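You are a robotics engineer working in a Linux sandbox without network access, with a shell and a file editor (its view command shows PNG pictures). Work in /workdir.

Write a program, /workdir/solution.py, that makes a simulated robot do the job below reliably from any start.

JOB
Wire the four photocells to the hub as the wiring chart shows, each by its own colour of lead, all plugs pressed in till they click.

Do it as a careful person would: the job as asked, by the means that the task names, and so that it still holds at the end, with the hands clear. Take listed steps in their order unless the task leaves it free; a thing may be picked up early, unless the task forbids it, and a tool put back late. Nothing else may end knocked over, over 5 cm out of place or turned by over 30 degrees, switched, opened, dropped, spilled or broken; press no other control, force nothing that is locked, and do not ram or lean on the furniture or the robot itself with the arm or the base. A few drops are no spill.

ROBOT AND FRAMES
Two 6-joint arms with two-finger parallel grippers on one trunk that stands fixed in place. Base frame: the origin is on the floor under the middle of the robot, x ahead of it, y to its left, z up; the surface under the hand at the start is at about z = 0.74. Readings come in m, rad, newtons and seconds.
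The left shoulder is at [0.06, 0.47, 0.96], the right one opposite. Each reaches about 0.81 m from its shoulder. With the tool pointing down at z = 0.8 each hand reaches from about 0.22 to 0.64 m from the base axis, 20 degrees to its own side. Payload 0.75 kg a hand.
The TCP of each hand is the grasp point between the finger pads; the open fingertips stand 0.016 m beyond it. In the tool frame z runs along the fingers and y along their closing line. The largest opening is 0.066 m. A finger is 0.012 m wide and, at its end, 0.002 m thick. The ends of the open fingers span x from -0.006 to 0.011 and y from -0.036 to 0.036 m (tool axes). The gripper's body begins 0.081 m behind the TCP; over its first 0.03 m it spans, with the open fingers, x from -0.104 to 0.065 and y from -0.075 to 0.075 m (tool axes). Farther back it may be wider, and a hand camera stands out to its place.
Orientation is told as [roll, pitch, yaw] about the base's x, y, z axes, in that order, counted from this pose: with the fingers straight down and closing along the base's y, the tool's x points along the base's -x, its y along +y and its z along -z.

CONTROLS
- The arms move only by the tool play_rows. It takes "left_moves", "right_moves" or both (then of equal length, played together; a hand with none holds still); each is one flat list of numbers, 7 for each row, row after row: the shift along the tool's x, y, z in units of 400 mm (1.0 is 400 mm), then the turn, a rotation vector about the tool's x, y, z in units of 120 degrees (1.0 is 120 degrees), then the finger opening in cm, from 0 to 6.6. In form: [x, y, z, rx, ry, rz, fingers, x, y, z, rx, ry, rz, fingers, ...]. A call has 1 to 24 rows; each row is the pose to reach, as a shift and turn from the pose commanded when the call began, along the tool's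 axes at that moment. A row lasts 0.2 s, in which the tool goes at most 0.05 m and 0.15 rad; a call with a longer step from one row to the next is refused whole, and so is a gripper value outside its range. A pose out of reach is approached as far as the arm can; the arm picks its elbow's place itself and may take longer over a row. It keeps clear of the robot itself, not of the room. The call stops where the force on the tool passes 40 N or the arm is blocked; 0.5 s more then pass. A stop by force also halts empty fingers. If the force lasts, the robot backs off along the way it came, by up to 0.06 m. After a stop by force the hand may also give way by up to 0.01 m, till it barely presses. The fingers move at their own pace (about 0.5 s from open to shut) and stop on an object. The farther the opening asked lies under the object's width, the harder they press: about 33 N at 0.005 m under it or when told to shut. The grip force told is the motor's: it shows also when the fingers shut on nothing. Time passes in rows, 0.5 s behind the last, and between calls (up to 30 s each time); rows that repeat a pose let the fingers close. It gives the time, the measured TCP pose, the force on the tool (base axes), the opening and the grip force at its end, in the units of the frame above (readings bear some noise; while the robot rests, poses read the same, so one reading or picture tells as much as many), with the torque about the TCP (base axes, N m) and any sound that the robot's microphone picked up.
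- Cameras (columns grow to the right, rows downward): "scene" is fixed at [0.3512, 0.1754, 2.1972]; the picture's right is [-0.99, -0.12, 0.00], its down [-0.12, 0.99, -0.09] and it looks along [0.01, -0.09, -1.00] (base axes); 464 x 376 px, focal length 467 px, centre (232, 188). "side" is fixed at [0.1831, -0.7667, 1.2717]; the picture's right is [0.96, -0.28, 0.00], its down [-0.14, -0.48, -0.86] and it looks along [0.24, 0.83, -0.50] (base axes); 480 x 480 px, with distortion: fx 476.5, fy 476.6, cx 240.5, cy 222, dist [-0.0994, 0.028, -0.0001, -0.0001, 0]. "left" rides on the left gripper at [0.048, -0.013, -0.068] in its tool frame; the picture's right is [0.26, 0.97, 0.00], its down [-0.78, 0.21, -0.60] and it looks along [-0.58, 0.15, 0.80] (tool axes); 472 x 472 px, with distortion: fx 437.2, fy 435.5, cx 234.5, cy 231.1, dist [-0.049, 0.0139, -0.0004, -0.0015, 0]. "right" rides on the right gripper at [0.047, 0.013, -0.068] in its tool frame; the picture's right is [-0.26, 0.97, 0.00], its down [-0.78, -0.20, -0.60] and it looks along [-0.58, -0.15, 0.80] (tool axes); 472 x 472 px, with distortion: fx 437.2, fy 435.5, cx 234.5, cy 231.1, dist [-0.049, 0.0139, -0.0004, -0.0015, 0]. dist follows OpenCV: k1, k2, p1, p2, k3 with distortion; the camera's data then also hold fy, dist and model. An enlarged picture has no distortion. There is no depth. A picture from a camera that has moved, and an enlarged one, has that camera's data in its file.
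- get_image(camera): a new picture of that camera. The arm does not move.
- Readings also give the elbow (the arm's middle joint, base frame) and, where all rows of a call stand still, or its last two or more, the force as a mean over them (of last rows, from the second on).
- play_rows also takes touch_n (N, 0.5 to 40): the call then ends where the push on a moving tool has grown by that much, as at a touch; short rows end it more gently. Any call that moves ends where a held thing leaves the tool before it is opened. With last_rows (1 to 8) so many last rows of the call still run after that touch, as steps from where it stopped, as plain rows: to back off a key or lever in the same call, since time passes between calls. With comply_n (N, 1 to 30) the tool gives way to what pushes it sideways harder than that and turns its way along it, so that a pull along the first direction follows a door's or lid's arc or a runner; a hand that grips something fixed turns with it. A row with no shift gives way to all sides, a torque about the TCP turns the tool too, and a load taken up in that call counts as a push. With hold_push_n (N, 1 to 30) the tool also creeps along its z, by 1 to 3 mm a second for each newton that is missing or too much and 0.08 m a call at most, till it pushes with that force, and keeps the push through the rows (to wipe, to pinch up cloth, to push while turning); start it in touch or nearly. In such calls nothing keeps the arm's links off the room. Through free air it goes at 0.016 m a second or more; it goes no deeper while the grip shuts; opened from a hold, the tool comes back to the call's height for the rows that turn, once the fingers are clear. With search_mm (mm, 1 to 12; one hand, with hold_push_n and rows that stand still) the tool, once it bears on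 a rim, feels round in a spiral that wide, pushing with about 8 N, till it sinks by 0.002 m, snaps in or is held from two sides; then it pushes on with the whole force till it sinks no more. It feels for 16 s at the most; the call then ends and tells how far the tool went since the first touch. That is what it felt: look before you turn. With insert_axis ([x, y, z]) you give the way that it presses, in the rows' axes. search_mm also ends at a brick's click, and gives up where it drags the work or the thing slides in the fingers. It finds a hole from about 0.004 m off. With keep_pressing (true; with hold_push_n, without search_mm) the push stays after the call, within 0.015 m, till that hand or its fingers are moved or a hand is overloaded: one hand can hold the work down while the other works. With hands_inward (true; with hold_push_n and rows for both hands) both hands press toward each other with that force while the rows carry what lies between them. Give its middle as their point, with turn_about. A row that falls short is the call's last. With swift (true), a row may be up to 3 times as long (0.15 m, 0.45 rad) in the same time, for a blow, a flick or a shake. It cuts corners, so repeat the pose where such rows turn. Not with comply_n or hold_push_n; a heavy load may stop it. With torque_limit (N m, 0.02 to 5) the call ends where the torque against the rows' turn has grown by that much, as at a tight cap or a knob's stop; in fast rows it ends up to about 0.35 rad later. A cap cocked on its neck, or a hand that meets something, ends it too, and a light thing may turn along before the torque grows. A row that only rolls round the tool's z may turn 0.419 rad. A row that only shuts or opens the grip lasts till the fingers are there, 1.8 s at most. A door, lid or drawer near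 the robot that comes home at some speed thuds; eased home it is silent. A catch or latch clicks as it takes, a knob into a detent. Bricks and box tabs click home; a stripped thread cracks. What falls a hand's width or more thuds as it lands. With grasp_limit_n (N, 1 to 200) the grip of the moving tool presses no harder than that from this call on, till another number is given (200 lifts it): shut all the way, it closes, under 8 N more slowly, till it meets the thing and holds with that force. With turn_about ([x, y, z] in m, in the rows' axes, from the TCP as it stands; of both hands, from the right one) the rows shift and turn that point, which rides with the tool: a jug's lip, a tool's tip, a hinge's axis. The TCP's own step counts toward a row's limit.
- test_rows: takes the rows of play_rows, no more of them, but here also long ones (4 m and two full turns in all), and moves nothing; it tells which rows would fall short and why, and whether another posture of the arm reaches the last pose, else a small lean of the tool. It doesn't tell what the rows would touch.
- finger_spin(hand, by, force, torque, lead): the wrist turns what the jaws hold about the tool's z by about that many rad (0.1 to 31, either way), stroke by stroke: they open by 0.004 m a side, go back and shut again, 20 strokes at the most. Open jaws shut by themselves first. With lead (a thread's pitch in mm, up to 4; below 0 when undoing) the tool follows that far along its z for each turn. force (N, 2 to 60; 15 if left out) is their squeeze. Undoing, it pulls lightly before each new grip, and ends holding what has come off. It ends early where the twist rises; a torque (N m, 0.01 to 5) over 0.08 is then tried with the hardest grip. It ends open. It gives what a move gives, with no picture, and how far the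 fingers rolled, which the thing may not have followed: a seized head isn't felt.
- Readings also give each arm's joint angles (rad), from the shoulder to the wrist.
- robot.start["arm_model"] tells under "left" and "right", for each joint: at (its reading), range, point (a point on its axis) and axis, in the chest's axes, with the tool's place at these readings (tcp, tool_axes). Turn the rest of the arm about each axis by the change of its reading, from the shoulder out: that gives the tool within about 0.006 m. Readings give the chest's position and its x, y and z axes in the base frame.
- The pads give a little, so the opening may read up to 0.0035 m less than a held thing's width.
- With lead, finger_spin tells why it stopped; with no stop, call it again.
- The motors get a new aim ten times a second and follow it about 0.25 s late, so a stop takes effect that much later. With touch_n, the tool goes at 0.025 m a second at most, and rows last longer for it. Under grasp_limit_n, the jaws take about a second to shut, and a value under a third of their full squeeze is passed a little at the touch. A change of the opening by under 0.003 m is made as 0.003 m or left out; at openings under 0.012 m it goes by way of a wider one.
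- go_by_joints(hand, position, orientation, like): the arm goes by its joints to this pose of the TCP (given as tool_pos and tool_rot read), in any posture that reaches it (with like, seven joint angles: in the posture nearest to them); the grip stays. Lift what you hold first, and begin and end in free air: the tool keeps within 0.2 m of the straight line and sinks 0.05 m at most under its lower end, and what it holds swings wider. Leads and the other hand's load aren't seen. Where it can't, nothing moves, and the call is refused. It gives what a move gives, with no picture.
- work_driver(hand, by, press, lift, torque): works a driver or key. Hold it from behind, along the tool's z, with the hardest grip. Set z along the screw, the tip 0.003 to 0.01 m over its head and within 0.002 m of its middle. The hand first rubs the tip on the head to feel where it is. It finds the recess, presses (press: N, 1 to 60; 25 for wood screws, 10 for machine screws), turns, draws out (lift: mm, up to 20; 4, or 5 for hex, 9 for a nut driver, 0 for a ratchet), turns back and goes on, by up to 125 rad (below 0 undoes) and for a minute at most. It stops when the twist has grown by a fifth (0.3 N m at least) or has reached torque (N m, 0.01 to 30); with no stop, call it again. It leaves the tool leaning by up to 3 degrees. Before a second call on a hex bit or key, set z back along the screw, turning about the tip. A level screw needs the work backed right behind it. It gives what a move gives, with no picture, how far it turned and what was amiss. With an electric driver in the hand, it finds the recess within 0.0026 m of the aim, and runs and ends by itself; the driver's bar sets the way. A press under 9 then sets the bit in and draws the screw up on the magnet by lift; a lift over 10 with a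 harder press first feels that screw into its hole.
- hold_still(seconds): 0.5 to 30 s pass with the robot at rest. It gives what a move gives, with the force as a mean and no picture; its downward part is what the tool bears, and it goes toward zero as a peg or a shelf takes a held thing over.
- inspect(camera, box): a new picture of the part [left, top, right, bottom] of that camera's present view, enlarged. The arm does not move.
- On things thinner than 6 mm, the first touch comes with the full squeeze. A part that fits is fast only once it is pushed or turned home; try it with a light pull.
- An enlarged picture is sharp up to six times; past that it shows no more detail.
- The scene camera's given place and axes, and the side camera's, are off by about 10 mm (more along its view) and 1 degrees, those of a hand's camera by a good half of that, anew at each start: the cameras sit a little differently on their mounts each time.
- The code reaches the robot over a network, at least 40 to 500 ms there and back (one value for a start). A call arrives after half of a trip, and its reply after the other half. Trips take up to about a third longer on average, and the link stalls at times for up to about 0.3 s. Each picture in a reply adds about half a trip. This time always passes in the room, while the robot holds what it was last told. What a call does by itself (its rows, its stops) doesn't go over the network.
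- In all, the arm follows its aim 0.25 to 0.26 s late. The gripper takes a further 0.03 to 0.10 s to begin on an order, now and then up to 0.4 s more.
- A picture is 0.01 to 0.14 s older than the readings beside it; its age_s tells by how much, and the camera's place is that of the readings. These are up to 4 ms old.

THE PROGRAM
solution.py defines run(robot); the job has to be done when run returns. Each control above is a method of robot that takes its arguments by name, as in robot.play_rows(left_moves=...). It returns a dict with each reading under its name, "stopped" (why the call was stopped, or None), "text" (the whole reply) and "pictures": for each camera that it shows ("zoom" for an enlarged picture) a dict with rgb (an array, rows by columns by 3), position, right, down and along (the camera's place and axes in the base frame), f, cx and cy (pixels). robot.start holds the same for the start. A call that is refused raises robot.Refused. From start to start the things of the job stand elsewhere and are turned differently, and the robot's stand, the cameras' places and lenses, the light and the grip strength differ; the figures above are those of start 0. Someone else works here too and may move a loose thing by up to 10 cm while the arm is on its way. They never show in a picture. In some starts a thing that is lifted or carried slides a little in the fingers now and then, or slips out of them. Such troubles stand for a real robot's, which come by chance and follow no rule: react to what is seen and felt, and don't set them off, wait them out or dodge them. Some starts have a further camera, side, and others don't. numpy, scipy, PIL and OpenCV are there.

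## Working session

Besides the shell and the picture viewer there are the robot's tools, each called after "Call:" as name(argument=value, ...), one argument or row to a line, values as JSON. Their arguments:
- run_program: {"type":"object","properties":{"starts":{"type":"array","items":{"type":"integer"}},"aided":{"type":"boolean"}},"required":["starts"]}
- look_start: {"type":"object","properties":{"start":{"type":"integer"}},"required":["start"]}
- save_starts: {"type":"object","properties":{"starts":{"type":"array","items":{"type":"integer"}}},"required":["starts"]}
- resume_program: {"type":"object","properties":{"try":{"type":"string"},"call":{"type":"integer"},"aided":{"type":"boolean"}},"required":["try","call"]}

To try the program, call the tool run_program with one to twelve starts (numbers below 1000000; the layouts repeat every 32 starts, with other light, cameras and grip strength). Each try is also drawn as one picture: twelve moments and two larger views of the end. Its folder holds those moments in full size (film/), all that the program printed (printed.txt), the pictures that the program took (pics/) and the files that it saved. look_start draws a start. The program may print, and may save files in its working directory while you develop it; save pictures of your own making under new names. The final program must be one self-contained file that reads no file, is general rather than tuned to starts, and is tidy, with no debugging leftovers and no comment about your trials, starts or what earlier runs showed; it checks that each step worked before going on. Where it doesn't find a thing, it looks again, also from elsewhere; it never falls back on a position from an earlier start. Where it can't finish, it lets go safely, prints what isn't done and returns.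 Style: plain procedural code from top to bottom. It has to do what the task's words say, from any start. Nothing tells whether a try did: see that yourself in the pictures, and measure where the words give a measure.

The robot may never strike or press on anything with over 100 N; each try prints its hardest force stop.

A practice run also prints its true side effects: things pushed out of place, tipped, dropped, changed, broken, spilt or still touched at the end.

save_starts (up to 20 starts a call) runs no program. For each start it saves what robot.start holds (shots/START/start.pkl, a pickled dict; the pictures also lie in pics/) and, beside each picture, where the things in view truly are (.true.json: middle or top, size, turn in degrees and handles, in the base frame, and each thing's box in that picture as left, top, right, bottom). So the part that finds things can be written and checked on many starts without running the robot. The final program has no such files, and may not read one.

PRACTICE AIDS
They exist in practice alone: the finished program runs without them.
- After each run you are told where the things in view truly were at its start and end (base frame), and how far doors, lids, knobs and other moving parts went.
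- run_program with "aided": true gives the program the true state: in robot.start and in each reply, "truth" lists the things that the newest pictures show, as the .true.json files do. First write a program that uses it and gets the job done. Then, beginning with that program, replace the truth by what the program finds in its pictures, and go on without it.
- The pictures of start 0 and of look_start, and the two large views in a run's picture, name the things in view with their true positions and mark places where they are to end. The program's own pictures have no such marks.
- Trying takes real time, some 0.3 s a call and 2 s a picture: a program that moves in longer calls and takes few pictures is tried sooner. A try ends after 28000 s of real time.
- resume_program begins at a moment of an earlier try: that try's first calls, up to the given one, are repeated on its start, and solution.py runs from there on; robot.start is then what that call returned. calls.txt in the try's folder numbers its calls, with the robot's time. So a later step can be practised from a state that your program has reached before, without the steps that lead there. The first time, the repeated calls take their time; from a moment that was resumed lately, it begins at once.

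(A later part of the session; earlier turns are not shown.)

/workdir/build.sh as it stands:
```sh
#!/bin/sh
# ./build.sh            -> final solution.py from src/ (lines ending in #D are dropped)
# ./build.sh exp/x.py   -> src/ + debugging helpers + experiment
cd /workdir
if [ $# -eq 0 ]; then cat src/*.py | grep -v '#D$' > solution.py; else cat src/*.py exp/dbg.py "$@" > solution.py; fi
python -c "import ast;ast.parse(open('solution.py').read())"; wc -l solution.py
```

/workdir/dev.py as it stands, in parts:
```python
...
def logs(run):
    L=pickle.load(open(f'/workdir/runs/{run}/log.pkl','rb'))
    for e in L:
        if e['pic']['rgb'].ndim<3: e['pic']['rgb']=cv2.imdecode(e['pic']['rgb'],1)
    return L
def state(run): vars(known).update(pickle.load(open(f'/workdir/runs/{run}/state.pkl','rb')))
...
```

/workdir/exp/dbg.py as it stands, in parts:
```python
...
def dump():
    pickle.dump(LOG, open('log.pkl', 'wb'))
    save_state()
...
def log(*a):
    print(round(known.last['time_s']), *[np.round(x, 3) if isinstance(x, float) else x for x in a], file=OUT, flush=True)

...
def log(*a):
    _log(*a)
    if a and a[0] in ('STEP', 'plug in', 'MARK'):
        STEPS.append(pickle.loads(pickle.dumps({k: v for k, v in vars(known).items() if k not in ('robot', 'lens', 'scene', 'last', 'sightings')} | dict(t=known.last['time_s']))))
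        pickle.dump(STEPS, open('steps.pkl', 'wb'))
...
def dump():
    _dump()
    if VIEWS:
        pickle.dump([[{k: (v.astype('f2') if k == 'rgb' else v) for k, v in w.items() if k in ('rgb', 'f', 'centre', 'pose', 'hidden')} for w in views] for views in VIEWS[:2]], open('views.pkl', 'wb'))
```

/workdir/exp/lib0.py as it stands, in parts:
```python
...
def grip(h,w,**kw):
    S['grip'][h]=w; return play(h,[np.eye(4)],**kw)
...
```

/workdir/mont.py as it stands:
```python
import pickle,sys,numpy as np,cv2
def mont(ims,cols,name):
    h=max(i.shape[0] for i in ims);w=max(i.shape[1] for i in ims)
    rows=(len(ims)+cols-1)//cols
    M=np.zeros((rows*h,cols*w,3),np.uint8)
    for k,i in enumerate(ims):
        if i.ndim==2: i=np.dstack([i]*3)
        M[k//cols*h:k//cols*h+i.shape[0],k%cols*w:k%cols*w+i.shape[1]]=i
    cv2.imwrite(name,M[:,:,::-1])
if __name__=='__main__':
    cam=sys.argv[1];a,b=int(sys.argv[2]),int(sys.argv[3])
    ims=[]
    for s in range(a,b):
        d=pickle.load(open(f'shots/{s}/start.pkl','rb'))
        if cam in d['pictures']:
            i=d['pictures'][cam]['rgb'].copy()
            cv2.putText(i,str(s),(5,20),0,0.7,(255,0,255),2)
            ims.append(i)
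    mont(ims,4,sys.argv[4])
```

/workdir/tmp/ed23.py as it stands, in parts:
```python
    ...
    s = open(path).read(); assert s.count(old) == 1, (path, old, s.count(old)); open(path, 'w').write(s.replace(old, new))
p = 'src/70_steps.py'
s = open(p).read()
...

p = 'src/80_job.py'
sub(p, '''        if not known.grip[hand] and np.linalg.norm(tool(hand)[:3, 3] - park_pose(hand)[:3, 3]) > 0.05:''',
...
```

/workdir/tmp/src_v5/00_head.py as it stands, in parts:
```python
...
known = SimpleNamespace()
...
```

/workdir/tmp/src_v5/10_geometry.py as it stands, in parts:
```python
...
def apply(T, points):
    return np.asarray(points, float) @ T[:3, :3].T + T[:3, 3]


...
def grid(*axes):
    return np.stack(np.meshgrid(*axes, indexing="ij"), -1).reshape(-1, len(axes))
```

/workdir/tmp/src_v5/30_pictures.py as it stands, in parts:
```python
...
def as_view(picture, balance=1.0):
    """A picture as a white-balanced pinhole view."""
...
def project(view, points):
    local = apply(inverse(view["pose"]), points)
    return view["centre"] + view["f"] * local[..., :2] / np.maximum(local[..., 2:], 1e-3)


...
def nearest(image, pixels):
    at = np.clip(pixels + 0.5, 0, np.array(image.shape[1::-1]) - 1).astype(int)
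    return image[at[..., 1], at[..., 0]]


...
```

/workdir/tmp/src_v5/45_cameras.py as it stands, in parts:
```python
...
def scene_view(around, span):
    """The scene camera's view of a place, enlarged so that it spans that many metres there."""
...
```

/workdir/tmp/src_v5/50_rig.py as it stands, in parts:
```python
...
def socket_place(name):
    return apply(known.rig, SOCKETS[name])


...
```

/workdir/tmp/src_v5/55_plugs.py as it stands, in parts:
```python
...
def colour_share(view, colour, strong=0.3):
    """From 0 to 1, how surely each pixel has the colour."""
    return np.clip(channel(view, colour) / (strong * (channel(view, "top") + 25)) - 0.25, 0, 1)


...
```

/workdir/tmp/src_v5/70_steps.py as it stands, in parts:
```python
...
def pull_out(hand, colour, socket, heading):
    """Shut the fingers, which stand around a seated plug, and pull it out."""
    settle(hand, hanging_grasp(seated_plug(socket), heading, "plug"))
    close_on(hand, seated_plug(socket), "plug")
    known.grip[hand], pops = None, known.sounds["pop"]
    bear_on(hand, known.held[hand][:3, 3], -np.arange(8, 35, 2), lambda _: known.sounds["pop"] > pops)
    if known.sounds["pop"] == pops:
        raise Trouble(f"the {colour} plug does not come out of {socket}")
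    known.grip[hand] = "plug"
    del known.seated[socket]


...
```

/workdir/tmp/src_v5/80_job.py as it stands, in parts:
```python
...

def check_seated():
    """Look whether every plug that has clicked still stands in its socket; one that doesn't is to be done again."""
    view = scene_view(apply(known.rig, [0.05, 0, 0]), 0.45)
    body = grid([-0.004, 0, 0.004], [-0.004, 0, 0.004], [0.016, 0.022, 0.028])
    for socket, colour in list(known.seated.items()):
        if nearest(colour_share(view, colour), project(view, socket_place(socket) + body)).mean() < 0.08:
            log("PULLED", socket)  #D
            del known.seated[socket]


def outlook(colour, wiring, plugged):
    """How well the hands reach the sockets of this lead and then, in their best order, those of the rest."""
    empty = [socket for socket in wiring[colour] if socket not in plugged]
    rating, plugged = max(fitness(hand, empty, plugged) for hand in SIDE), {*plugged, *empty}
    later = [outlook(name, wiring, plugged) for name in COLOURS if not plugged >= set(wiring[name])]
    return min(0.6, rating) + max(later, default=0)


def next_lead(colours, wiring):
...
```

```bash
cd /workdir; md5sum solution.py tmp/plain_v5.py; grep -niE "trial|earlier|practice|debug|\bstarts?\b.*#|#.*\bstart|truth|aided" solution.py; cat mp.py; ls runs/075_start1067/pics | grep -c png; ls runs/076_start1076/pics | grep -c png; ls runs/075_start1067 runs/075_start1067/pics | head -24; grep -ril "thud" runs/07[56]_* | head
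```

```text
d2c5fe76e1164611d689daa13bb37b74  solution.py
d2c5fe76e1164611d689daa13bb37b74  tmp/plain_v5.py
# mp.py RUN COLS name... -> tmp/a.png from the pics/ of a run
import sys, cv2, numpy as np, os
run, cols = sys.argv[1], int(sys.argv[2]); S=int(os.environ.get('S',400)); ims=[]
for n in sys.argv[3:]:
    im=cv2.imread(f'runs/{run}/{n}' if '/' in n else f'runs/{run}/pics/{n}.png')
    h,w=im.shape[:2]; k=S/max(h,w); im=cv2.resize(im,None,fx=k,fy=k,interpolation=cv2.INTER_AREA if k<1 else cv2.INTER_CUBIC)
    c=np.zeros((S,S,3),'u1'); c[:im.shape[0],:im.shape[1]]=np.clip(im[:S,:S]*float(os.environ.get('G',1.2)),0,255)
    cv2.putText(c,n,(4,S-6),0,.5,(255,0,255),1); ims.append(c)
while len(ims)%cols: ims.append(0*ims[0])
cv2.imwrite('tmp/a.png',np.vstack([np.hstack(ims[i:i+cols]) for i in range(0,len(ims),cols)]))
203
180
runs/075_start1067:
calls.txt
film
film.png
pics
printed.txt
solution.py

runs/075_start1067/pics:
000_left.json
000_left.png
000_right.json
000_right.png
000_scene.json
000_scene.png
000_side.json
000_side.png
002_left.json
002_left.png
003_right.json
003_right.png
006_left.json
006_left.png
007_right.json
runs/075_start1057/film/08_536s.png
runs/075_start1067/pics/213_zoom.png
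runs/075_start1069/film/06_303s.png
runs/076_start1071/pics/212_zoom.png
runs/076_start1076/pics/346_right.png
runs/076_start1078/pics/302_right.png
runs/076_start1084/pics/631_zoom.png
```

```bash
cd /workdir && python - <<'EOF'
from PIL import Image, ImageDraw
import glob
rows=[]
for run in ('075_start1067','076_start1076'):
    fs=sorted(glob.glob(f'runs/{run}/film/*.png'))[2:]
    rows+= [(run,f) for f in fs]
W,H=320,260
M=Image.new('RGB',(W*5,H*4))
for k,(run,f) in enumerate(rows):
    im=Image.open(f).convert('RGB').resize((W,H)); ImageDraw.Draw(im).text((4,4),run[-4:]+' '+f.split('/')[-1],fill=(255,0,255)); M.paste(im,(k%5*W,k//5*H))
M.save('tmp/a.png')
EOF
```

```text
(no output)
```

View /workdir/tmp/a.png

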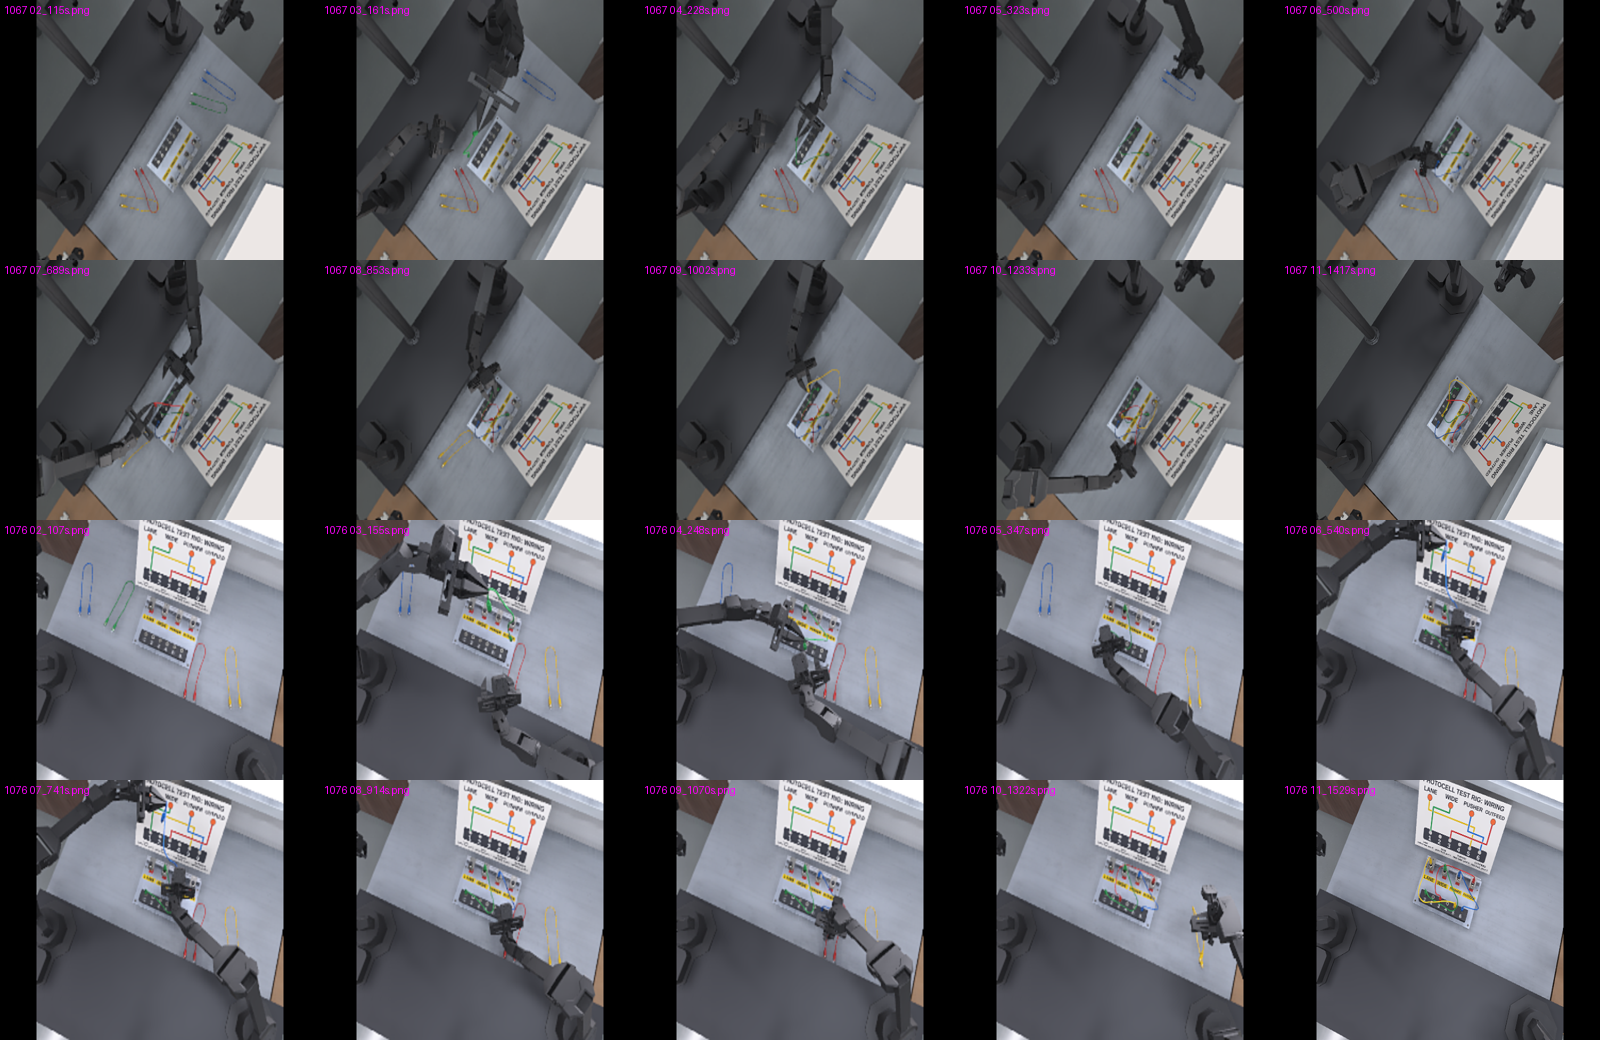

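```bash
cd /workdir && for r in 076_start1076:500:960 075_start1067:980:1300; do IFS=: read run a b <<EOF
$r
EOF
echo $run; awk -v a=$a -v b=$b '$2>=a && $2<=b && ($4=="get_image"||$4=="inspect"){printf "%s@%d%s ", $1,$2,substr($4,1,1)}' runs/$run/calls.txt; echo; done; ls runs/076_start1076/pics | grep png | awk -F_ '$1>290 && $1<640' | tr '\n' ' '; echo; ls runs/075_start1067/pics | grep png | awk -F_ '$1>590' | tr '\n' ' '
```

```text
076_start1076
301@504g 303@506g 305@508g 307@510g 310@514g 312@516g 315@519g 317@521g 321@525i 325@531i 341@566i 347@579i 394@632i 412@669i 438@721i 485@775i 502@818g 504@820g 507@825g 509@827g 512@833g 514@835g 517@839g 519@841g 522@844g 524@846g 527@850i 534@861g 536@863g 539@868g 541@870g 545@875g 547@877g 550@881g 552@883g 556@887i 563@901i 580@937i 588@956i 
075_start1067
607@982g 609@984g 612@987g 614@989g 618@993i 625@1006i 641@1040i 650@1060i 688@1099i 712@1154i 713@1154i 714@1155i 715@1155i 716@1159i 717@1159i 718@1160i 720@1166g 722@1168g 724@1170g 726@1172g 728@1175g 732@1186g 734@1188g 736@1190g 738@1192g 740@1194g 764@1262g 766@1264g 768@1265g 771@1269g 773@1270g 776@1273g 778@1275g 
308_zoom.png 309_zoom.png 310_zoom.png 311_zoom.png 312_zoom.png 313_zoom.png 314_zoom.png 318_left.png 333_right.png 335_right.png 340_right.png 342_right.png 344_right.png 346_right.png 350_right.png 352_right.png 355_right.png 357_right.png 361_zoom.png 365_zoom.png 382_zoom.png 389_zoom.png 438_zoom.png 457_zoom.png 484_zoom.png 532_zoom.png 550_right.png 552_right.png 556_right.png 558_right.png 561_right.png 563_right.png 566_right.png 568_right.png 571_right.png 573_right.png 576_zoom.png 583_right.png 585_right.png 589_right.png 591_right.png 595_right.png 597_right.png 600_right.png 602_right.png 606_zoom.png 613_zoom.png 631_zoom.png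 639_zoom.png 
603_left.png 605_left.png 607_left.png 609_left.png 613_left.png 615_left.png 618_left.png 620_left.png 625_zoom.png 629_zoom.png 648_left.png 650_left.png 653_left.png 655_left.png 658_left.png 660_left.png 663_left.png 665_left.png 669_zoom.png 677_zoom.png 693_zoom.png 703_zoom.png 741_zoom.png 766_zoom.png 767_zoom.png 768_zoom.png 769_zoom.png 770_zoom.png 771_zoom.png 772_zoom.png 774_left.png 776_left.png 779_left.png 781_left.png 783_left.png 787_right.png 789_right.png 791_right.png 793_right.png 795_right.png 820_left.png 822_left.png 824_left.png 827_left.png 829_left.png 832_left.png 834_left.png 845_zoom.png 849_zoom.png 864_right.png 866_right.png 869_right.png 871_right.png 874_right.png 876_right.png 879_right.png 881_right.png 886_zoom.png 894_zoom.png 912_zoom.png 
```

```bash
cd /workdir && S=260 python mp.py 076_start1076 6 361_zoom 365_zoom 382_zoom 389_zoom 438_zoom 457_zoom 484_zoom 532_zoom 606_zoom 613_zoom 631_zoom 639_zoom && cp tmp/a.png tmp/b.png && S=260 python mp.py 075_start1067 6 677_zoom 693_zoom 703_zoom 741_zoom 766_zoom 768_zoom 771_zoom 774_left 781_left 845_zoom 886_zoom 912_zoom && python -c "
import cv2,numpy as np
cv2.imwrite('tmp/a.png',np.vstack([cv2.imread('tmp/b.png'),cv2.imread('tmp/a.png')]))"
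```

```text
(no output)
```

View /workdir/tmp/a.png

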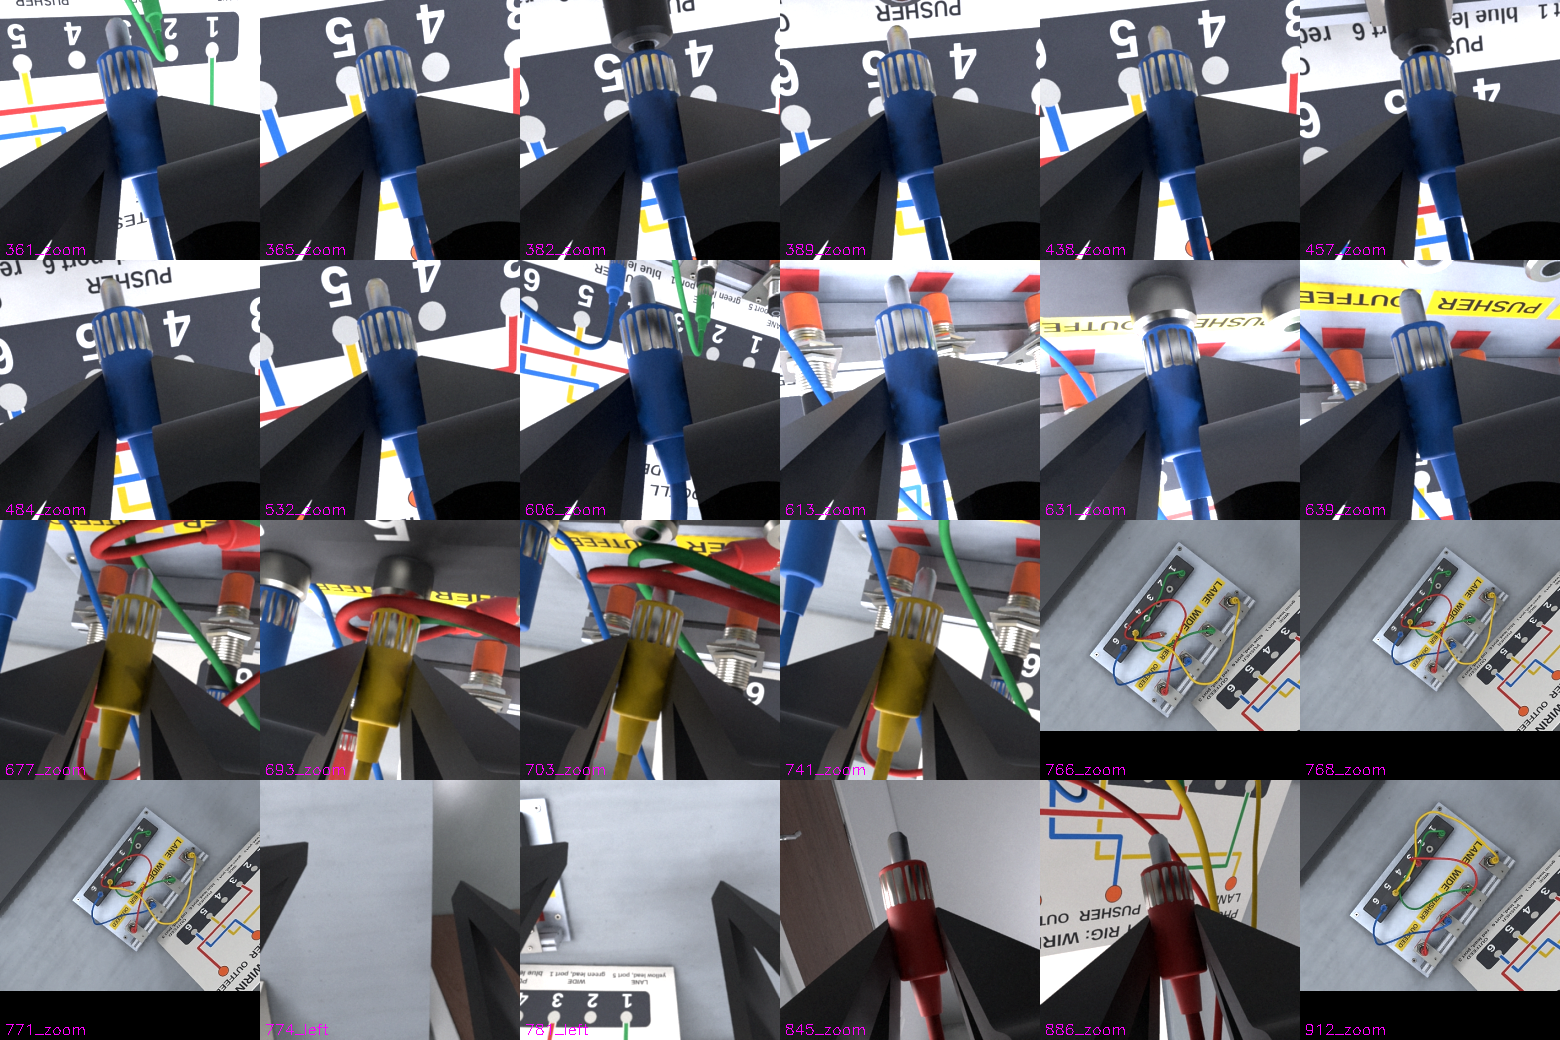

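```bash
cd /workdir && python - <<'EOF'
import glob,json,os
for f in sorted(glob.glob('runs/075_start1067/pics/*_zoom.json')):
    n=int(os.path.basename(f)[:3])
    if 400<n<680:
        j=json.load(open(f)); print(n,'scene' if j['position'][2]>1.6 else 'hand',end=' | ')
EOF
echo; awk '$2>=640 && $2<=1000 && ($4=="inspect"){printf "%s@%d ", $1,$2}' runs/075_start1067/calls.txt; grep -n "def colour_share" -A14 src/*.py; grep -n "def scene_view" -A16 src/*.py
```

```text
403 hand | 451 hand | 484 hand | 492 hand | 507 hand | 515 hand | 561 hand | 580 scene | 581 scene | 582 scene | 583 scene | 584 scene | 585 scene | 586 scene | 625 hand | 629 hand | 669 hand | 677 hand | 
407@673 439@713 446@728 461@761 468@776 513@825 531@862 532@863 533@863 534@863 535@871 536@871 537@872 575@925 579@933 618@993 src/55_plugs.py:38:def colour_share(view, colour, strong=0.3):
src/55_plugs.py-39-    """From 0 to 1, how surely each pixel has the colour."""
src/55_plugs.py-40-    return np.clip(channel(view, colour) / (strong * (channel(view, "top") + 25)) - 0.25, 0, 1)
src/55_plugs.py-41-
src/55_plugs.py-42-
src/55_plugs.py-43-def values_at(view, image, centres, axes, spots, unseen):
src/55_plugs.py-44-    """An image's values at spots (along, across) around each of some centres with their axes."""
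src/55_plugs.py-45-    across = unit(np.cross(axes, centres - view["pose"][:3, 3]))
src/55_plugs.py-46-    pixels = project(view, centres[:, None] + spots[:, :1] * axes[:, None] + spots[:, 1:] * across[:, None])
src/55_plugs.py-47-    return np.where(in_view(view, pixels, 0), nearest(image, pixels), unseen)
src/55_plugs.py-48-
src/55_plugs.py-49-
src/55_plugs.py-50-def likeliest_plug(view, colour, centres, axes):
src/55_plugs.py-51-    """Of all these centres with all these axes, the pose that looks most like a plug, and its score (to 1)."""
src/55_plugs.py-52-    share = colour_share(view, colour)
src/45_cameras.py:18:def scene_view(around, span):
src/45_cameras.py-19-    """The scene camera's view of a place, enlarged so that it spans that many metres there."""
src/45_cameras.py-20-    whole, size = known.scene, np.array(known.scene["rgb"].shape[1::-1])
src/45_cameras.py-21-    half = min(0.5 * span * whole["f"] / np.linalg.norm(around - whole["pose"][:3, 3]), size.min() / 2)
src/45_cameras.py-22-    middle = np.clip(project(whole, around), half, size - half)
src/45_cameras.py-23-    view = as_view(take("scene", [*(middle - half), *(middle + half)]), known.balance["scene"])
src/45_cameras.py-24-    view["pose"] = known.scene_error @ view["pose"]
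src/45_cameras.py-25-    return view
```

```bash
cd /workdir && S=440 python mp.py 075_start1067 3 507_zoom 515_zoom 561_zoom 580_zoom 766_zoom 912_zoom; sed -n 513,531p runs/075_start1067/calls.txt | tr '\n' ';'
```

```text
513 825.2 s inspect;514 826.4 s play_rows;515 827.3 s play_rows;516 828.2 s play_rows;517 829.5 s play_rows;518 830.8 s play_rows;519 833.6 s play_rows;520 836.5 s play_rows;521 839.4 s play_rows;522 841.1 s play_rows;523 842.1 s play_rows;524 853.0 s play_rows;525 854.2 s hold_still;526 855.3 s play_rows;527 856.8 s play_rows;528 860.9 s play_rows;529 861.8 s play_rows;530 862.6 s play_rows;531 862.8 s inspect;
```

View /workdir/tmp/a.png

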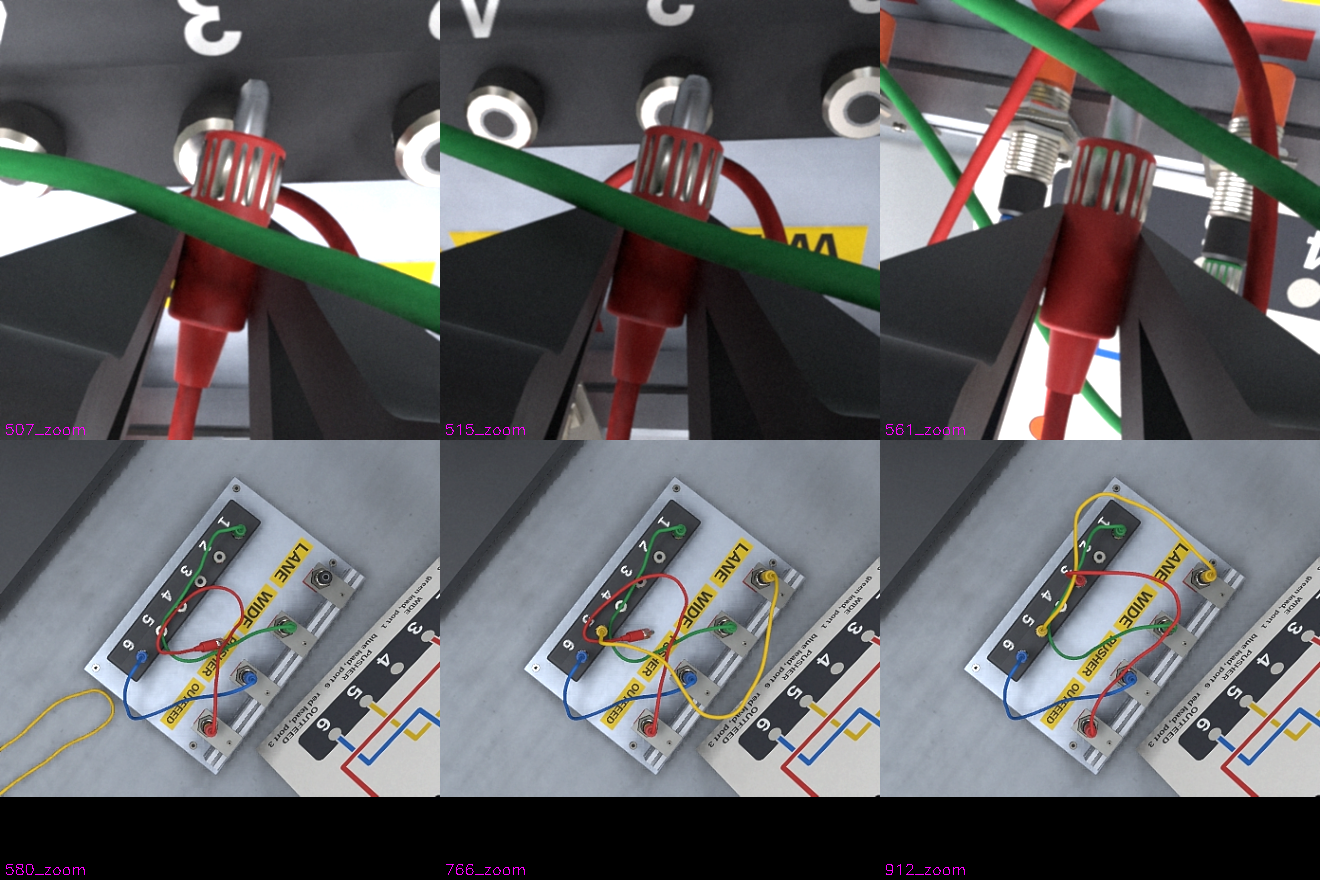

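```bash
cd /workdir; cat dev.py; sed -n 1,60p src/30_pictures.py; sed -n 1,37p src/55_plugs.py
```

```text
import glob,pickle,json,time
for f in sorted(glob.glob('/workdir/src/*.py')): exec(compile(open(f).read(),f,'exec'))
from mont import mont
np.set_printoptions(precision=4,suppress=True,linewidth=220)
def rtool(h,r): return pose(Rotation.from_euler('xyz',r[h+'_tool_rot']).as_matrix()@FINGERS_DOWN,r[h+'_tool_pos'])
def draw(view,T,outline,im=None,k=1,col=(255,0,255)):
    if im is None: im=cv2.resize(np.clip(view['rgb'],0,255).astype('u1'),None,fx=k,fy=k,interpolation=cv2.INTER_CUBIC)
    px,n=edge_pixels(view,T,outline[0],outline[1])
    for p,d in zip((px+.5)*k-.5,n):
        if np.abs(p).max()<5000:
            cv2.line(im,tuple(np.round(p*16).astype(int)),tuple(np.round((p+3*d)*16).astype(int)),(0,255,255),1,cv2.LINE_AA,4)
            cv2.circle(im,tuple(np.round(p*16).astype(int)),14,col,-1,cv2.LINE_AA,4)
    return im
def logs(run):
    L=pickle.load(open(f'/workdir/runs/{run}/log.pkl','rb'))
    for e in L:
        if e['pic']['rgb'].ndim<3: e['pic']['rgb']=cv2.imdecode(e['pic']['rgb'],1)
    return L
def state(run): vars(known).update(pickle.load(open(f'/workdir/runs/{run}/state.pkl','rb')))
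def log(*a): print(*a)
TAG=['']
import os
if os.path.exists('/workdir/tmp/a.png'): os.remove('/workdir/tmp/a.png')


# ---------------------------------------------------------------- pictures

def as_view(picture, balance=1.0):
    """A picture as a white-balanced pinhole view."""
    rgb, f = picture["rgb"], picture["f"]
    centre = np.array([picture["cx"], picture["cy"]]) - 0.5
    if picture.get("dist") is not None:
        lens = np.array([[f, 0, centre[0]], [0, picture.get("fy", f), centre[1]], [0, 0, 1]])
        ideal = np.array([[f, 0, centre[0]], [0, f, centre[1]], [0, 0, 1]])
        maps = cv2.initUndistortRectifyMap(lens, np.array(picture["dist"], float), None, ideal,
                                           rgb.shape[1::-1], cv2.CV_32FC1)
        rgb = cv2.remap(rgb, *maps, cv2.INTER_CUBIC, borderMode=cv2.BORDER_REPLICATE)
    axes = np.column_stack([picture["right"], picture["down"], picture["along"]])
    return {"rgb": (rgb * balance).astype(np.float32), "f": f, "centre": centre,
            "pose": pose(turn(turn_of(axes)), picture["position"])}


def grey_balance(rgb):
    """Channel gains that make the dull, mid-bright parts of a picture grey."""
    pixels = rgb.reshape(-1, 3)[::7] + 1.0
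    top = pixels.max(1)
    dull = pixels[(top > 60) & (top < 245) & (pixels.min(1) > 0.62 * top)]
    if len(dull) < 100:
        return np.ones(3)
    return 1 / np.median(dull / dull.mean(1, keepdims=True), axis=0)


def project(view, points):
    local = apply(inverse(view["pose"]), points)
    return view["centre"] + view["f"] * local[..., :2] / np.maximum(local[..., 2:], 1e-3)


def rays(view, pixels):
    flat = (np.asarray(pixels, float) - view["centre"]) / view["f"]
    return unit(np.concatenate([flat, np.ones_like(flat[..., :1])], -1)) @ view["pose"][:3, :3].T


def on_level(view, pixels, z):
    eye, d = view["pose"][:3, 3], rays(view, pixels)
    return eye + d * (z - eye[2]) / np.minimum(d[..., 2:], -1e-3)


def in_view(view, pixels, margin=2):
    size = np.array(view["rgb"].shape[1::-1])
    inside = np.all((pixels >= margin) & (pixels <= size - 1 - margin), axis=-1)
    return inside & ~nearest(view["hidden"], pixels) if "hidden" in view else inside


def nearest(image, pixels):
    at = np.clip(pixels + 0.5, 0, np.array(image.shape[1::-1]) - 1).astype(int)
    return image[at[..., 1], at[..., 0]]


def sample(image, pixels):
    """Bilinear values of a one-channel image at pixels (..., 2)."""
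    return ndimage.map_coordinates(image, [pixels[..., 1], pixels[..., 0]], order=1, mode="nearest")




# ---------------------------------------------------------------- seeing plugs

# A plug's frame: in the middle of its body, z toward the pin.
PLUG_RADIUS, PLUG_FACE, PLUG_TIP = 0.00628, 0.015, 0.025
LYING_Z, CORD_Z = TABLE_Z + PLUG_RADIUS, TABLE_Z + 0.0025
NECK = 0.065  # how far behind a plug's middle its cord is held
WORKTOP = ([0.15, -0.75, 0], [0.75, 0.75, 1])

# Spots (along, across) that show the lead's colour, and spots around the plug that don't.
ON_PLUG = np.r_[grid([-0.012, -0.007, -0.002, 0.003], [-0.0045, 0, 0.0045]), grid([-0.017, -0.021, -0.025], [0])]
OFF_PLUG = np.r_[grid([-0.011, -0.003, 0.005, 0.013], [-0.0085, 0.0085]), grid([-0.02, -0.024], [-0.006, 0.006]),
                 grid([0.0205], [-0.003, 0, 0.003]), grid([0.026], [0])]
RIBBED = grid([0.008, 0.012], [-0.004, -0.002, 0, 0.002, 0.004])
ON_CORD = grid(np.arange(-0.01, 0.0101, 0.002), [0])
ACROSS_CORD = grid(np.linspace(-0.022, 0.022, 5), np.linspace(-0.012, 0.012, 49))
BESIDE_PLUG = grid(np.arange(-0.016, 0.0081, 0.003), np.outer([1, -1], [0.0105, 0.013, 0.0155]).ravel())
BESIDE_CORD = grid(np.arange(-0.009, 0.0091, 0.003), np.outer([1, -1], [0.006, 0.009, 0.012, 0.015]).ravel())
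FAINT = 0.14  # a thin cord shows less colour than a plug


def plug_outline(eye, colour):
    """Edges of a plug's body and boot, as seen from eye (in the plug's frame)."""
    parts, facing = [], np.arctan2(eye[1], eye[0])
    for r0, z0, r1, z1, count in ((PLUG_RADIUS, -0.013, PLUG_RADIUS, 0.0037, 8), (0.003, -0.024, 0.0036, -0.019, 3)):
        for s in (1, -1):
            out = about_z(facing + s * np.arccos(min(1, r0 / np.hypot(*eye[:2]))))[:, 0]
            parts.append(segment(*[r0 * out + z0 * UP, r1 * out + z1 * UP][::s], count, colour))
    for z, radius, s in ((PLUG_FACE, 0.00606, 1), (-0.0145, 0.0059, -1)):
        beyond = s * (eye[2] - z) > 0
        angles = facing + np.pi * beyond + np.radians([-64, -55, -46, 46, 55, 64])
        parts.append(arc(z * UP, radius, angles, colour, s if beyond else -s))
    parts.append(arc(0.00475 * UP, PLUG_RADIUS, facing + np.radians(np.linspace(-55, 55, 10)), colour, -1))
    return joined(parts)
```

```bash
cd /workdir && cat > tmp/cs1.py <<'EOF'
exec(open('dev.py').read())
from PIL import Image
W={'red':('OUTFEED','port 3'),'green':('WIDE','port 1'),'blue':('PUSHER','port 6'),'yellow':('LANE','port 5')}
body = grid([-0.004, 0, 0.004], [-0.004, 0, 0.004], [0.016, 0.022, 0.028])
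rows=[]
for d in sorted(glob.glob('runs/05[789]_start*')):
    run=d[5:]; state(run); L=logs(run)
    want=np.linalg.norm(apply(known.rig,[.05,0,0])-known.scene['pose'][:3,3])
    for i,e in enumerate(L):
        if e['cam']=='scene' and e['tag']=='' and e['seated']:
            p=e['pic']; span=p['rgb'].shape[1]/p['f']*want
            if abs(span-0.45)>0.02: continue
            v=as_view(p,known.balance['scene']); v['pose']=known.scene_error@v['pose']
            for c in W:
                for s in W[c]:
                    sh=nearest(colour_share(v,c),project(v,socket_place(s)+body)).mean()
                    rows.append((run,i,c,s,s in e['seated'],float(sh)))
pickle.dump(rows,open('tmp/cs1.pkl','wb'))
for c in W:
    for s in W[c]:
        a=np.array([r[5] for r in rows if r[3]==s and r[4]]); b=np.array([r[5] for r in rows if r[3]==s and not r[4]]+[0])
        print(c,s,len(a),'seated',np.percentile(a,[0,2,10,50]).round(2),'empty max',b.max().round(2))
print(sorted([r for r in rows if r[4]],key=lambda r:r[5])[:8])
EOF
timeout 560 python tmp/cs1.py
```

```text
Traceback (most recent call last):
  File "/workdir/tmp/cs1.py", line 22, in <module>
    print(c,s,len(a),'seated',np.percentile(a,[0,2,10,50]).round(2),'empty max',b.max().round(2))
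                              ~~~~~~~~~~~~~^^^^^^^^^^^^^^^
IndexError: index -1 is out of bounds for axis 0 with size 0
```

```bash
cd /workdir && python - <<'EOF'
exec(open('dev.py').read())
state('058_start160'); L=logs('058_start160')
want=np.linalg.norm(apply(known.rig,[.05,0,0])-known.scene['pose'][:3,3])
for i,e in enumerate(L[-14:]):
    p=e['pic']; print(e['cam'],repr(e['tag']),p['rgb'].shape,round(p['rgb'].shape[1]/p['f']*want,3),len(e['seated']))
EOF
```

```text
left '' (472, 472, 3) 1.196 7
left '' (472, 472, 3) 1.196 7
left '' (472, 472, 3) 1.196 7
left '' (472, 472, 3) 1.196 7
left '' (472, 472, 3) 1.196 7
left '' (472, 472, 3) 1.196 7
left '' (472, 472, 3) 1.196 7
left '' (472, 472, 3) 1.196 7
left '' (472, 472, 3) 1.196 7
left 'to close' (472, 472, 3) 1.196 7
left 'held yellow' (472, 472, 3) 0.801 7
left 'held yellow' (472, 472, 3) 0.801 7
left 'look port 5' (472, 472, 3) 0.415 7
scene '' (376, 464, 3) 0.554 8
```

```bash
cd /workdir && sed -i "s/span=p\['rgb'\].shape\[1\]/span=p['rgb'].shape[0]/" tmp/cs1.py && timeout 570 python tmp/cs1.py
```

```text
red OUTFEED 80 seated [0.   0.   0.62 0.99] empty max 0.39
red port 3 80 seated [0.   0.   0.43 0.99] empty max 0.0
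green WIDE 147 seated [0.   0.   0.   0.78] empty max 0.0
green port 1 145 seated [0.   0.   0.4  0.82] empty max 0.7
blue PUSHER 113 seated [0.   0.   0.01 0.98] empty max 0.04
blue port 6 113 seated [0.   0.   0.96 1.  ] empty max 0.07
yellow LANE 38 seated [0.   0.   0.88 0.94] empty max 0.08
yellow port 5 36 seated [0.89 0.9  0.92 0.96] empty max 0.0
[('057_start170', 72, 'green', 'WIDE', True, 0.0), ('057_start170', 86, 'green', 'WIDE', True, 0.0), ('057_start170', 164, 'green', 'WIDE', True, 0.0), ('057_start170', 167, 'green', 'WIDE', True, 0.0), ('057_start170', 202, 'green', 'WIDE', True, 0.0), ('057_start170', 202, 'blue', 'PUSHER', True, 0.0), ('057_start170', 202, 'blue', 'port 6', True, 0.0), ('057_start170', 205, 'green', 'WIDE', True, 0.0)]
```

```bash
cd /workdir && sed -i "s/if e\['cam'\]=='scene' and e\['tag'\]=='' and e\['seated'\]:/if e['cam']=='scene' and e['tag']=='' and e['seated'] and all(abs(T[1,3])>0.5 for T in e['tool'].values()):/; s/abs(span-0.45)>0.02/abs(span-0.45)>0.012/" tmp/cs1.py && timeout 570 python tmp/cs1.py
```

```text
red OUTFEED 74 seated [0.   0.32 0.92 0.99] empty max 0.39
red port 3 74 seated [0.34 0.39 0.7  0.99] empty max 0.0
green WIDE 131 seated [0.   0.   0.15 0.79] empty max 0.0
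green port 1 131 seated [0.   0.   0.73 0.82] empty max 0.0
blue PUSHER 103 seated [0.   0.   0.54 0.98] empty max 0.04
blue port 6 103 seated [0.   0.   0.98 1.  ] empty max 0.07
yellow LANE 36 seated [0.66 0.81 0.91 0.94] empty max 0.08
yellow port 5 36 seated [0.89 0.9  0.92 0.96] empty max 0.0
[('059_start181', 57, 'green', 'WIDE', True, 0.0), ('059_start181', 60, 'green', 'WIDE', True, 0.0), ('059_start181', 105, 'green', 'WIDE', True, 0.0), ('059_start181', 105, 'blue', 'PUSHER', True, 0.0), ('059_start181', 105, 'blue', 'port 6', True, 0.0), ('059_start181', 108, 'green', 'WIDE', True, 0.0), ('059_start181', 108, 'blue', 'PUSHER', True, 0.0), ('059_start181', 108, 'blue', 'port 6', True, 0.0)]
```

```bash
cd /workdir && python - <<'EOF'
s=open('tmp/cs1.py').read()
s=s.replace("            for c in W:\n                for s in W[c]:\n                    sh=","            if np.linalg.norm(project(v,apply(known.rig,[.05,0,0]))-[232,188])>40: continue\n            for c in W:\n                for s in W[c]:\n                    sh=")
open('tmp/cs1.py','w').write(s)
EOF
timeout 570 python tmp/cs1.py
```

```text
red OUTFEED 70 seated [0.91 0.91 0.94 0.99] empty max 0.04
red port 3 70 seated [0.34 0.39 0.87 0.99] empty max 0.0
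green WIDE 119 seated [0.15 0.2  0.68 0.8 ] empty max 0.0
green port 1 119 seated [0.32 0.42 0.75 0.83] empty max 0.0
blue PUSHER 95 seated [0.39 0.54 0.91 0.98] empty max 0.0
blue port 6 95 seated [0.38 0.91 0.99 1.  ] empty max 0.07
yellow LANE 36 seated [0.66 0.81 0.91 0.94] empty max 0.08
yellow port 5 36 seated [0.89 0.9  0.92 0.96] empty max 0.0
[('058_start168', 169, 'green', 'WIDE', True, 0.14651121199131012), ('058_start168', 135, 'green', 'WIDE', True, 0.1517808735370636), ('057_start191', 166, 'green', 'WIDE', True, 0.16769857704639435), ('059_start178', 137, 'green', 'WIDE', True, 0.2542477250099182), ('059_start178', 183, 'green', 'WIDE', True, 0.25721296668052673), ('057_start184', 202, 'green', 'port 1', True, 0.3204244077205658), ('057_start164', 98, 'green', 'WIDE', True, 0.3251405656337738), ('057_start170', 261, 'red', 'port 3', True, 0.3365617096424103)]
```

```bash
cd /workdir && sed -n 1,16p src/45_cameras.py && cat > tmp/ed24.py <<'EOF'
def sub(path, old, new):
    s = open(path).read(); assert s.count(old) == 1, (path, old, s.count(old)); open(path, 'w').write(s.replace(old, new))
p = 'src/80_job.py'
s = open(p).read()
a, b = s.index('def check_seated():'), s.index('def outlook(')
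s = s[:a] + '''def check_seated():
    """Look whether every plug that has clicked still stands in its socket; one that doesn't is to be done again.

    A loose cord may lie over an empty socket, so for each stray pop that was heard, one plug has to show more clearly.
    """
    view = scene_view(apply(known.rig, [0.05, 0, 0]), 0.45)
    body = grid([-0.004, 0, 0.004], [-0.004, 0, 0.004], [0.016, 0.022, 0.028])
    shown = {socket: nearest(colour_share(view, colour), project(view, socket_place(socket) + body)).mean()
             for socket, colour in known.seated.items()}
    pops = known.sounds.pop("pop", 0)
    log("shown", pops, {socket: round(float(share), 2) for socket, share in shown.items()})  #D
    for rank, socket in enumerate(sorted(shown, key=shown.get)):
        if shown[socket] < (0.6 if rank < pops else 0.08):
            log("PULLED", socket)  #D
            del known.seated[socket]


''' + s[b:]
open(p, 'w').write(s)
sub('src/70_steps.py', '''    known.grip[hand] = "plug"
    del known.seated[socket]
''', '''    known.grip[hand], known.sounds["pop"] = "plug", pops
    del known.seated[socket]
''')
EOF
python tmp/ed24.py && ./build.sh exp/watch.py exp/cases.py exp/e33.py
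```

```text
# ---------------------------------------------------------------- taking pictures

def take(camera, box=None):
    if box is None:
        return known.robot.get_image(camera=camera)["pictures"][camera]
    return known.robot.inspect(camera=camera, box=[int(round(b)) for b in box])["pictures"]["zoom"]


def hand_view(hand):
    view = as_view(take(hand), known.balance[hand])
    view["pose"] = tool(hand) @ known.mount[hand]
    hide_fingers(view, tool(hand), width(hand))
    return view

2330 solution.py
```

Call:
resume_program(
  try="061_start1039",
  call=465,
  aided=true,
)

```text
start 1039: the program ran to its end; ended at 1417 s after 304 calls; force stops 0; side effects: none; picture: runs/077_start1039/film.png
truly, at the start (base frame, m): yellow lead middle [0.441, -0.35, 0.743]; yellow plug middle [0.352, -0.258, 0.746], turned -125.0 degrees; yellow plug middle [0.325, -0.297, 0.746], turned -125.0 degrees; green lead middle [0.369, 0.368, 0.743]; green plug middle [0.241, 0.37, 0.746], turned -80.0 degrees; green plug middle [0.249, 0.323, 0.746], turned -80.0 degrees; blue lead middle [0.471, 0.435, 0.743]; blue plug middle [0.347, 0.469, 0.746], turned -94.0 degrees; blue plug middle [0.343, 0.421, 0.746], turned -94.0 degrees; red lead middle [0.429, -0.059, 0.743]; red plug middle [0.299, -0.07, 0.746], turned -64.0 degrees; red plug middle [0.32, -0.113, 0.746], turned -64.0 degrees; wiring chart middle [0.641, 0.047, 0.873], turned -90.0 degrees
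truly, at the end (base frame, m): yellow lead middle [0.361, 0.153, 0.833]; yellow plug middle [0.35, 0.073, 0.801], turned -172.0 degrees; yellow plug middle [0.461, 0.241, 0.838], turned 78.0 degrees; green lead middle [0.424, 0.237, 0.842]; green plug middle [0.35, 0.225, 0.802], turned 8.0 degrees; green plug middle [0.462, 0.167, 0.837], turned -110.0 degrees; blue lead middle [0.396, 0.017, 0.83]; blue plug middle [0.35, 0.035, 0.801], turned -129.0 degrees; blue plug middle [0.462, 0.093, 0.838], turned -72.0 degrees; red lead middle [0.391, 0.126, 0.875]; red plug middle [0.462, 0.019, 0.837], turned -104.0 degrees; red plug middle [0.35, 0.149, 0.802], turned 101.0 degrees; short belt module middle [0.275, -0.67, 0.747], turned -91.0 degrees; long belt module middle [0.185, -0.685, 0.747], turned -88.0 degrees; long belt module middle [0.365, -0.685, 0.747], turned -91.0 degrees; long belt module middle [0.275, -0.785, 0.747], turned -93.0 degrees
```

```bash
cd /workdir && grep -E "CASE|HEARD [^N]|shown|PULLED|STEP|TROUBLE|FELT|DONE|CLICK" runs/077_start1039/trace.txt | cut -c1-200
```

```text
895 CASE 061_start1039 465 left port 3 {'WIDE': 'green', 'port 1': 'green', 'PUSHER': 'blue', 'port 6': 'blue', 'OUTFEED': 'red', 'port 3': 'red'}
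895 STEP red ['left', 'right'] {'left': 'plug', 'right': None} ['port 3']
908 HEARD pop STOP None
917 shown 1 {'WIDE': 0.77, 'port 1': 0.78, 'PUSHER': 0.95, 'port 6': 1.0, 'OUTFEED': 1.0, 'port 3': 0.0}
917 PULLED port 3
917 STEP yellow ['left'] {'left': None, 'right': None} ['LANE', 'port 5']
943 STEP yellow ['left'] {'left': None, 'right': 'neck'} ['LANE', 'port 5']
980 STEP yellow ['left'] {'left': 'plug', 'right': 'neck'} ['LANE', 'port 5']
1005 HEARD snap STOP None
1007 CLICK LANE [0. 0.] 0
1018 STEP yellow ['left'] {'left': None, 'right': 'neck'} ['port 5']
1056 STEP yellow ['left'] {'left': 'plug', 'right': 'neck'} ['port 5']
1096 HEARD snap STOP None
1098 CLICK port 5 [0. 0.] 0
1119 shown 0 {'WIDE': 0.78, 'port 1': 0.85, 'PUSHER': 0.94, 'port 6': 1.0, 'OUTFEED': 1.0, 'LANE': 0.86, 'port 5': 0.96}
1119 STEP red ['left', 'right'] {'left': None, 'right': None} ['port 3']
1193 HEARD pop STOP None
1196 STEP red ['left', 'right'] {'left': None, 'right': 'plug'} ['OUTFEED', 'port 3']
1254 STEP red ['left', 'right'] {'left': 'neck', 'right': 'plug'} ['OUTFEED', 'port 3']
1304 HEARD snap STOP None
1306 CLICK OUTFEED [0. 0.] 0
1316 STEP red ['left', 'right'] {'left': 'neck', 'right': None} ['port 3']
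1362 STEP red ['left', 'right'] {'left': 'neck', 'right': 'plug'} ['port 3']
1391 HEARD snap STOP None
1392 CLICK port 3 [0. 0.] 0
1417 shown 0 {'WIDE': 0.79, 'port 1': 0.85, 'PUSHER': 0.95, 'port 6': 1.0, 'LANE': 0.87, 'port 5': 0.96, 'OUTFEED': 1.0, 'port 3': 0.99}
1417 ALL DONE
```

```bash
cd /workdir && ./build.sh && python lint.py | grep -v shadows; md5sum solution.py; rm -rf tmp/src_v6; cp -r src tmp/src_v6; cp solution.py tmp/plain_v6.py; grep -nE "log\(|snap\(|shot\(|TAG|pickle|open\(" solution.py; awk 'length>120' solution.py | wc -l; diff tmp/plain_v5.py solution.py
```

```text
2110 solution.py
{'rig_guess': 2, 'lens': 2}
85493f669fc8db7de23ced4482f58cc1  solution.py
0
1741c1741
<     known.grip[hand] = "plug"
---
>     known.grip[hand], known.sounds["pop"] = "plug", pops
2037c2037,2040
<     """Look whether every plug that has clicked still stands in its socket; one that doesn't is to be done again."""
---
>     """Look whether every plug that has clicked still stands in its socket; one that doesn't is to be done again.
> 
>     A loose cord may lie over an empty socket, so for each stray pop that was heard, one plug has to show more clearly.
>     """
2040,2041c2043,2047
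<     for socket, colour in list(known.seated.items()):
<         if nearest(colour_share(view, colour), project(view, socket_place(socket) + body)).mean() < 0.08:
---
>     shown = {socket: nearest(colour_share(view, colour), project(view, socket_place(socket) + body)).mean()
>              for socket, colour in known.seated.items()}
>     pops = known.sounds.pop("pop", 0)
>     for rank, socket in enumerate(sorted(shown, key=shown.get)):
>         if shown[socket] < (0.6 if rank < pops else 0.08):
```

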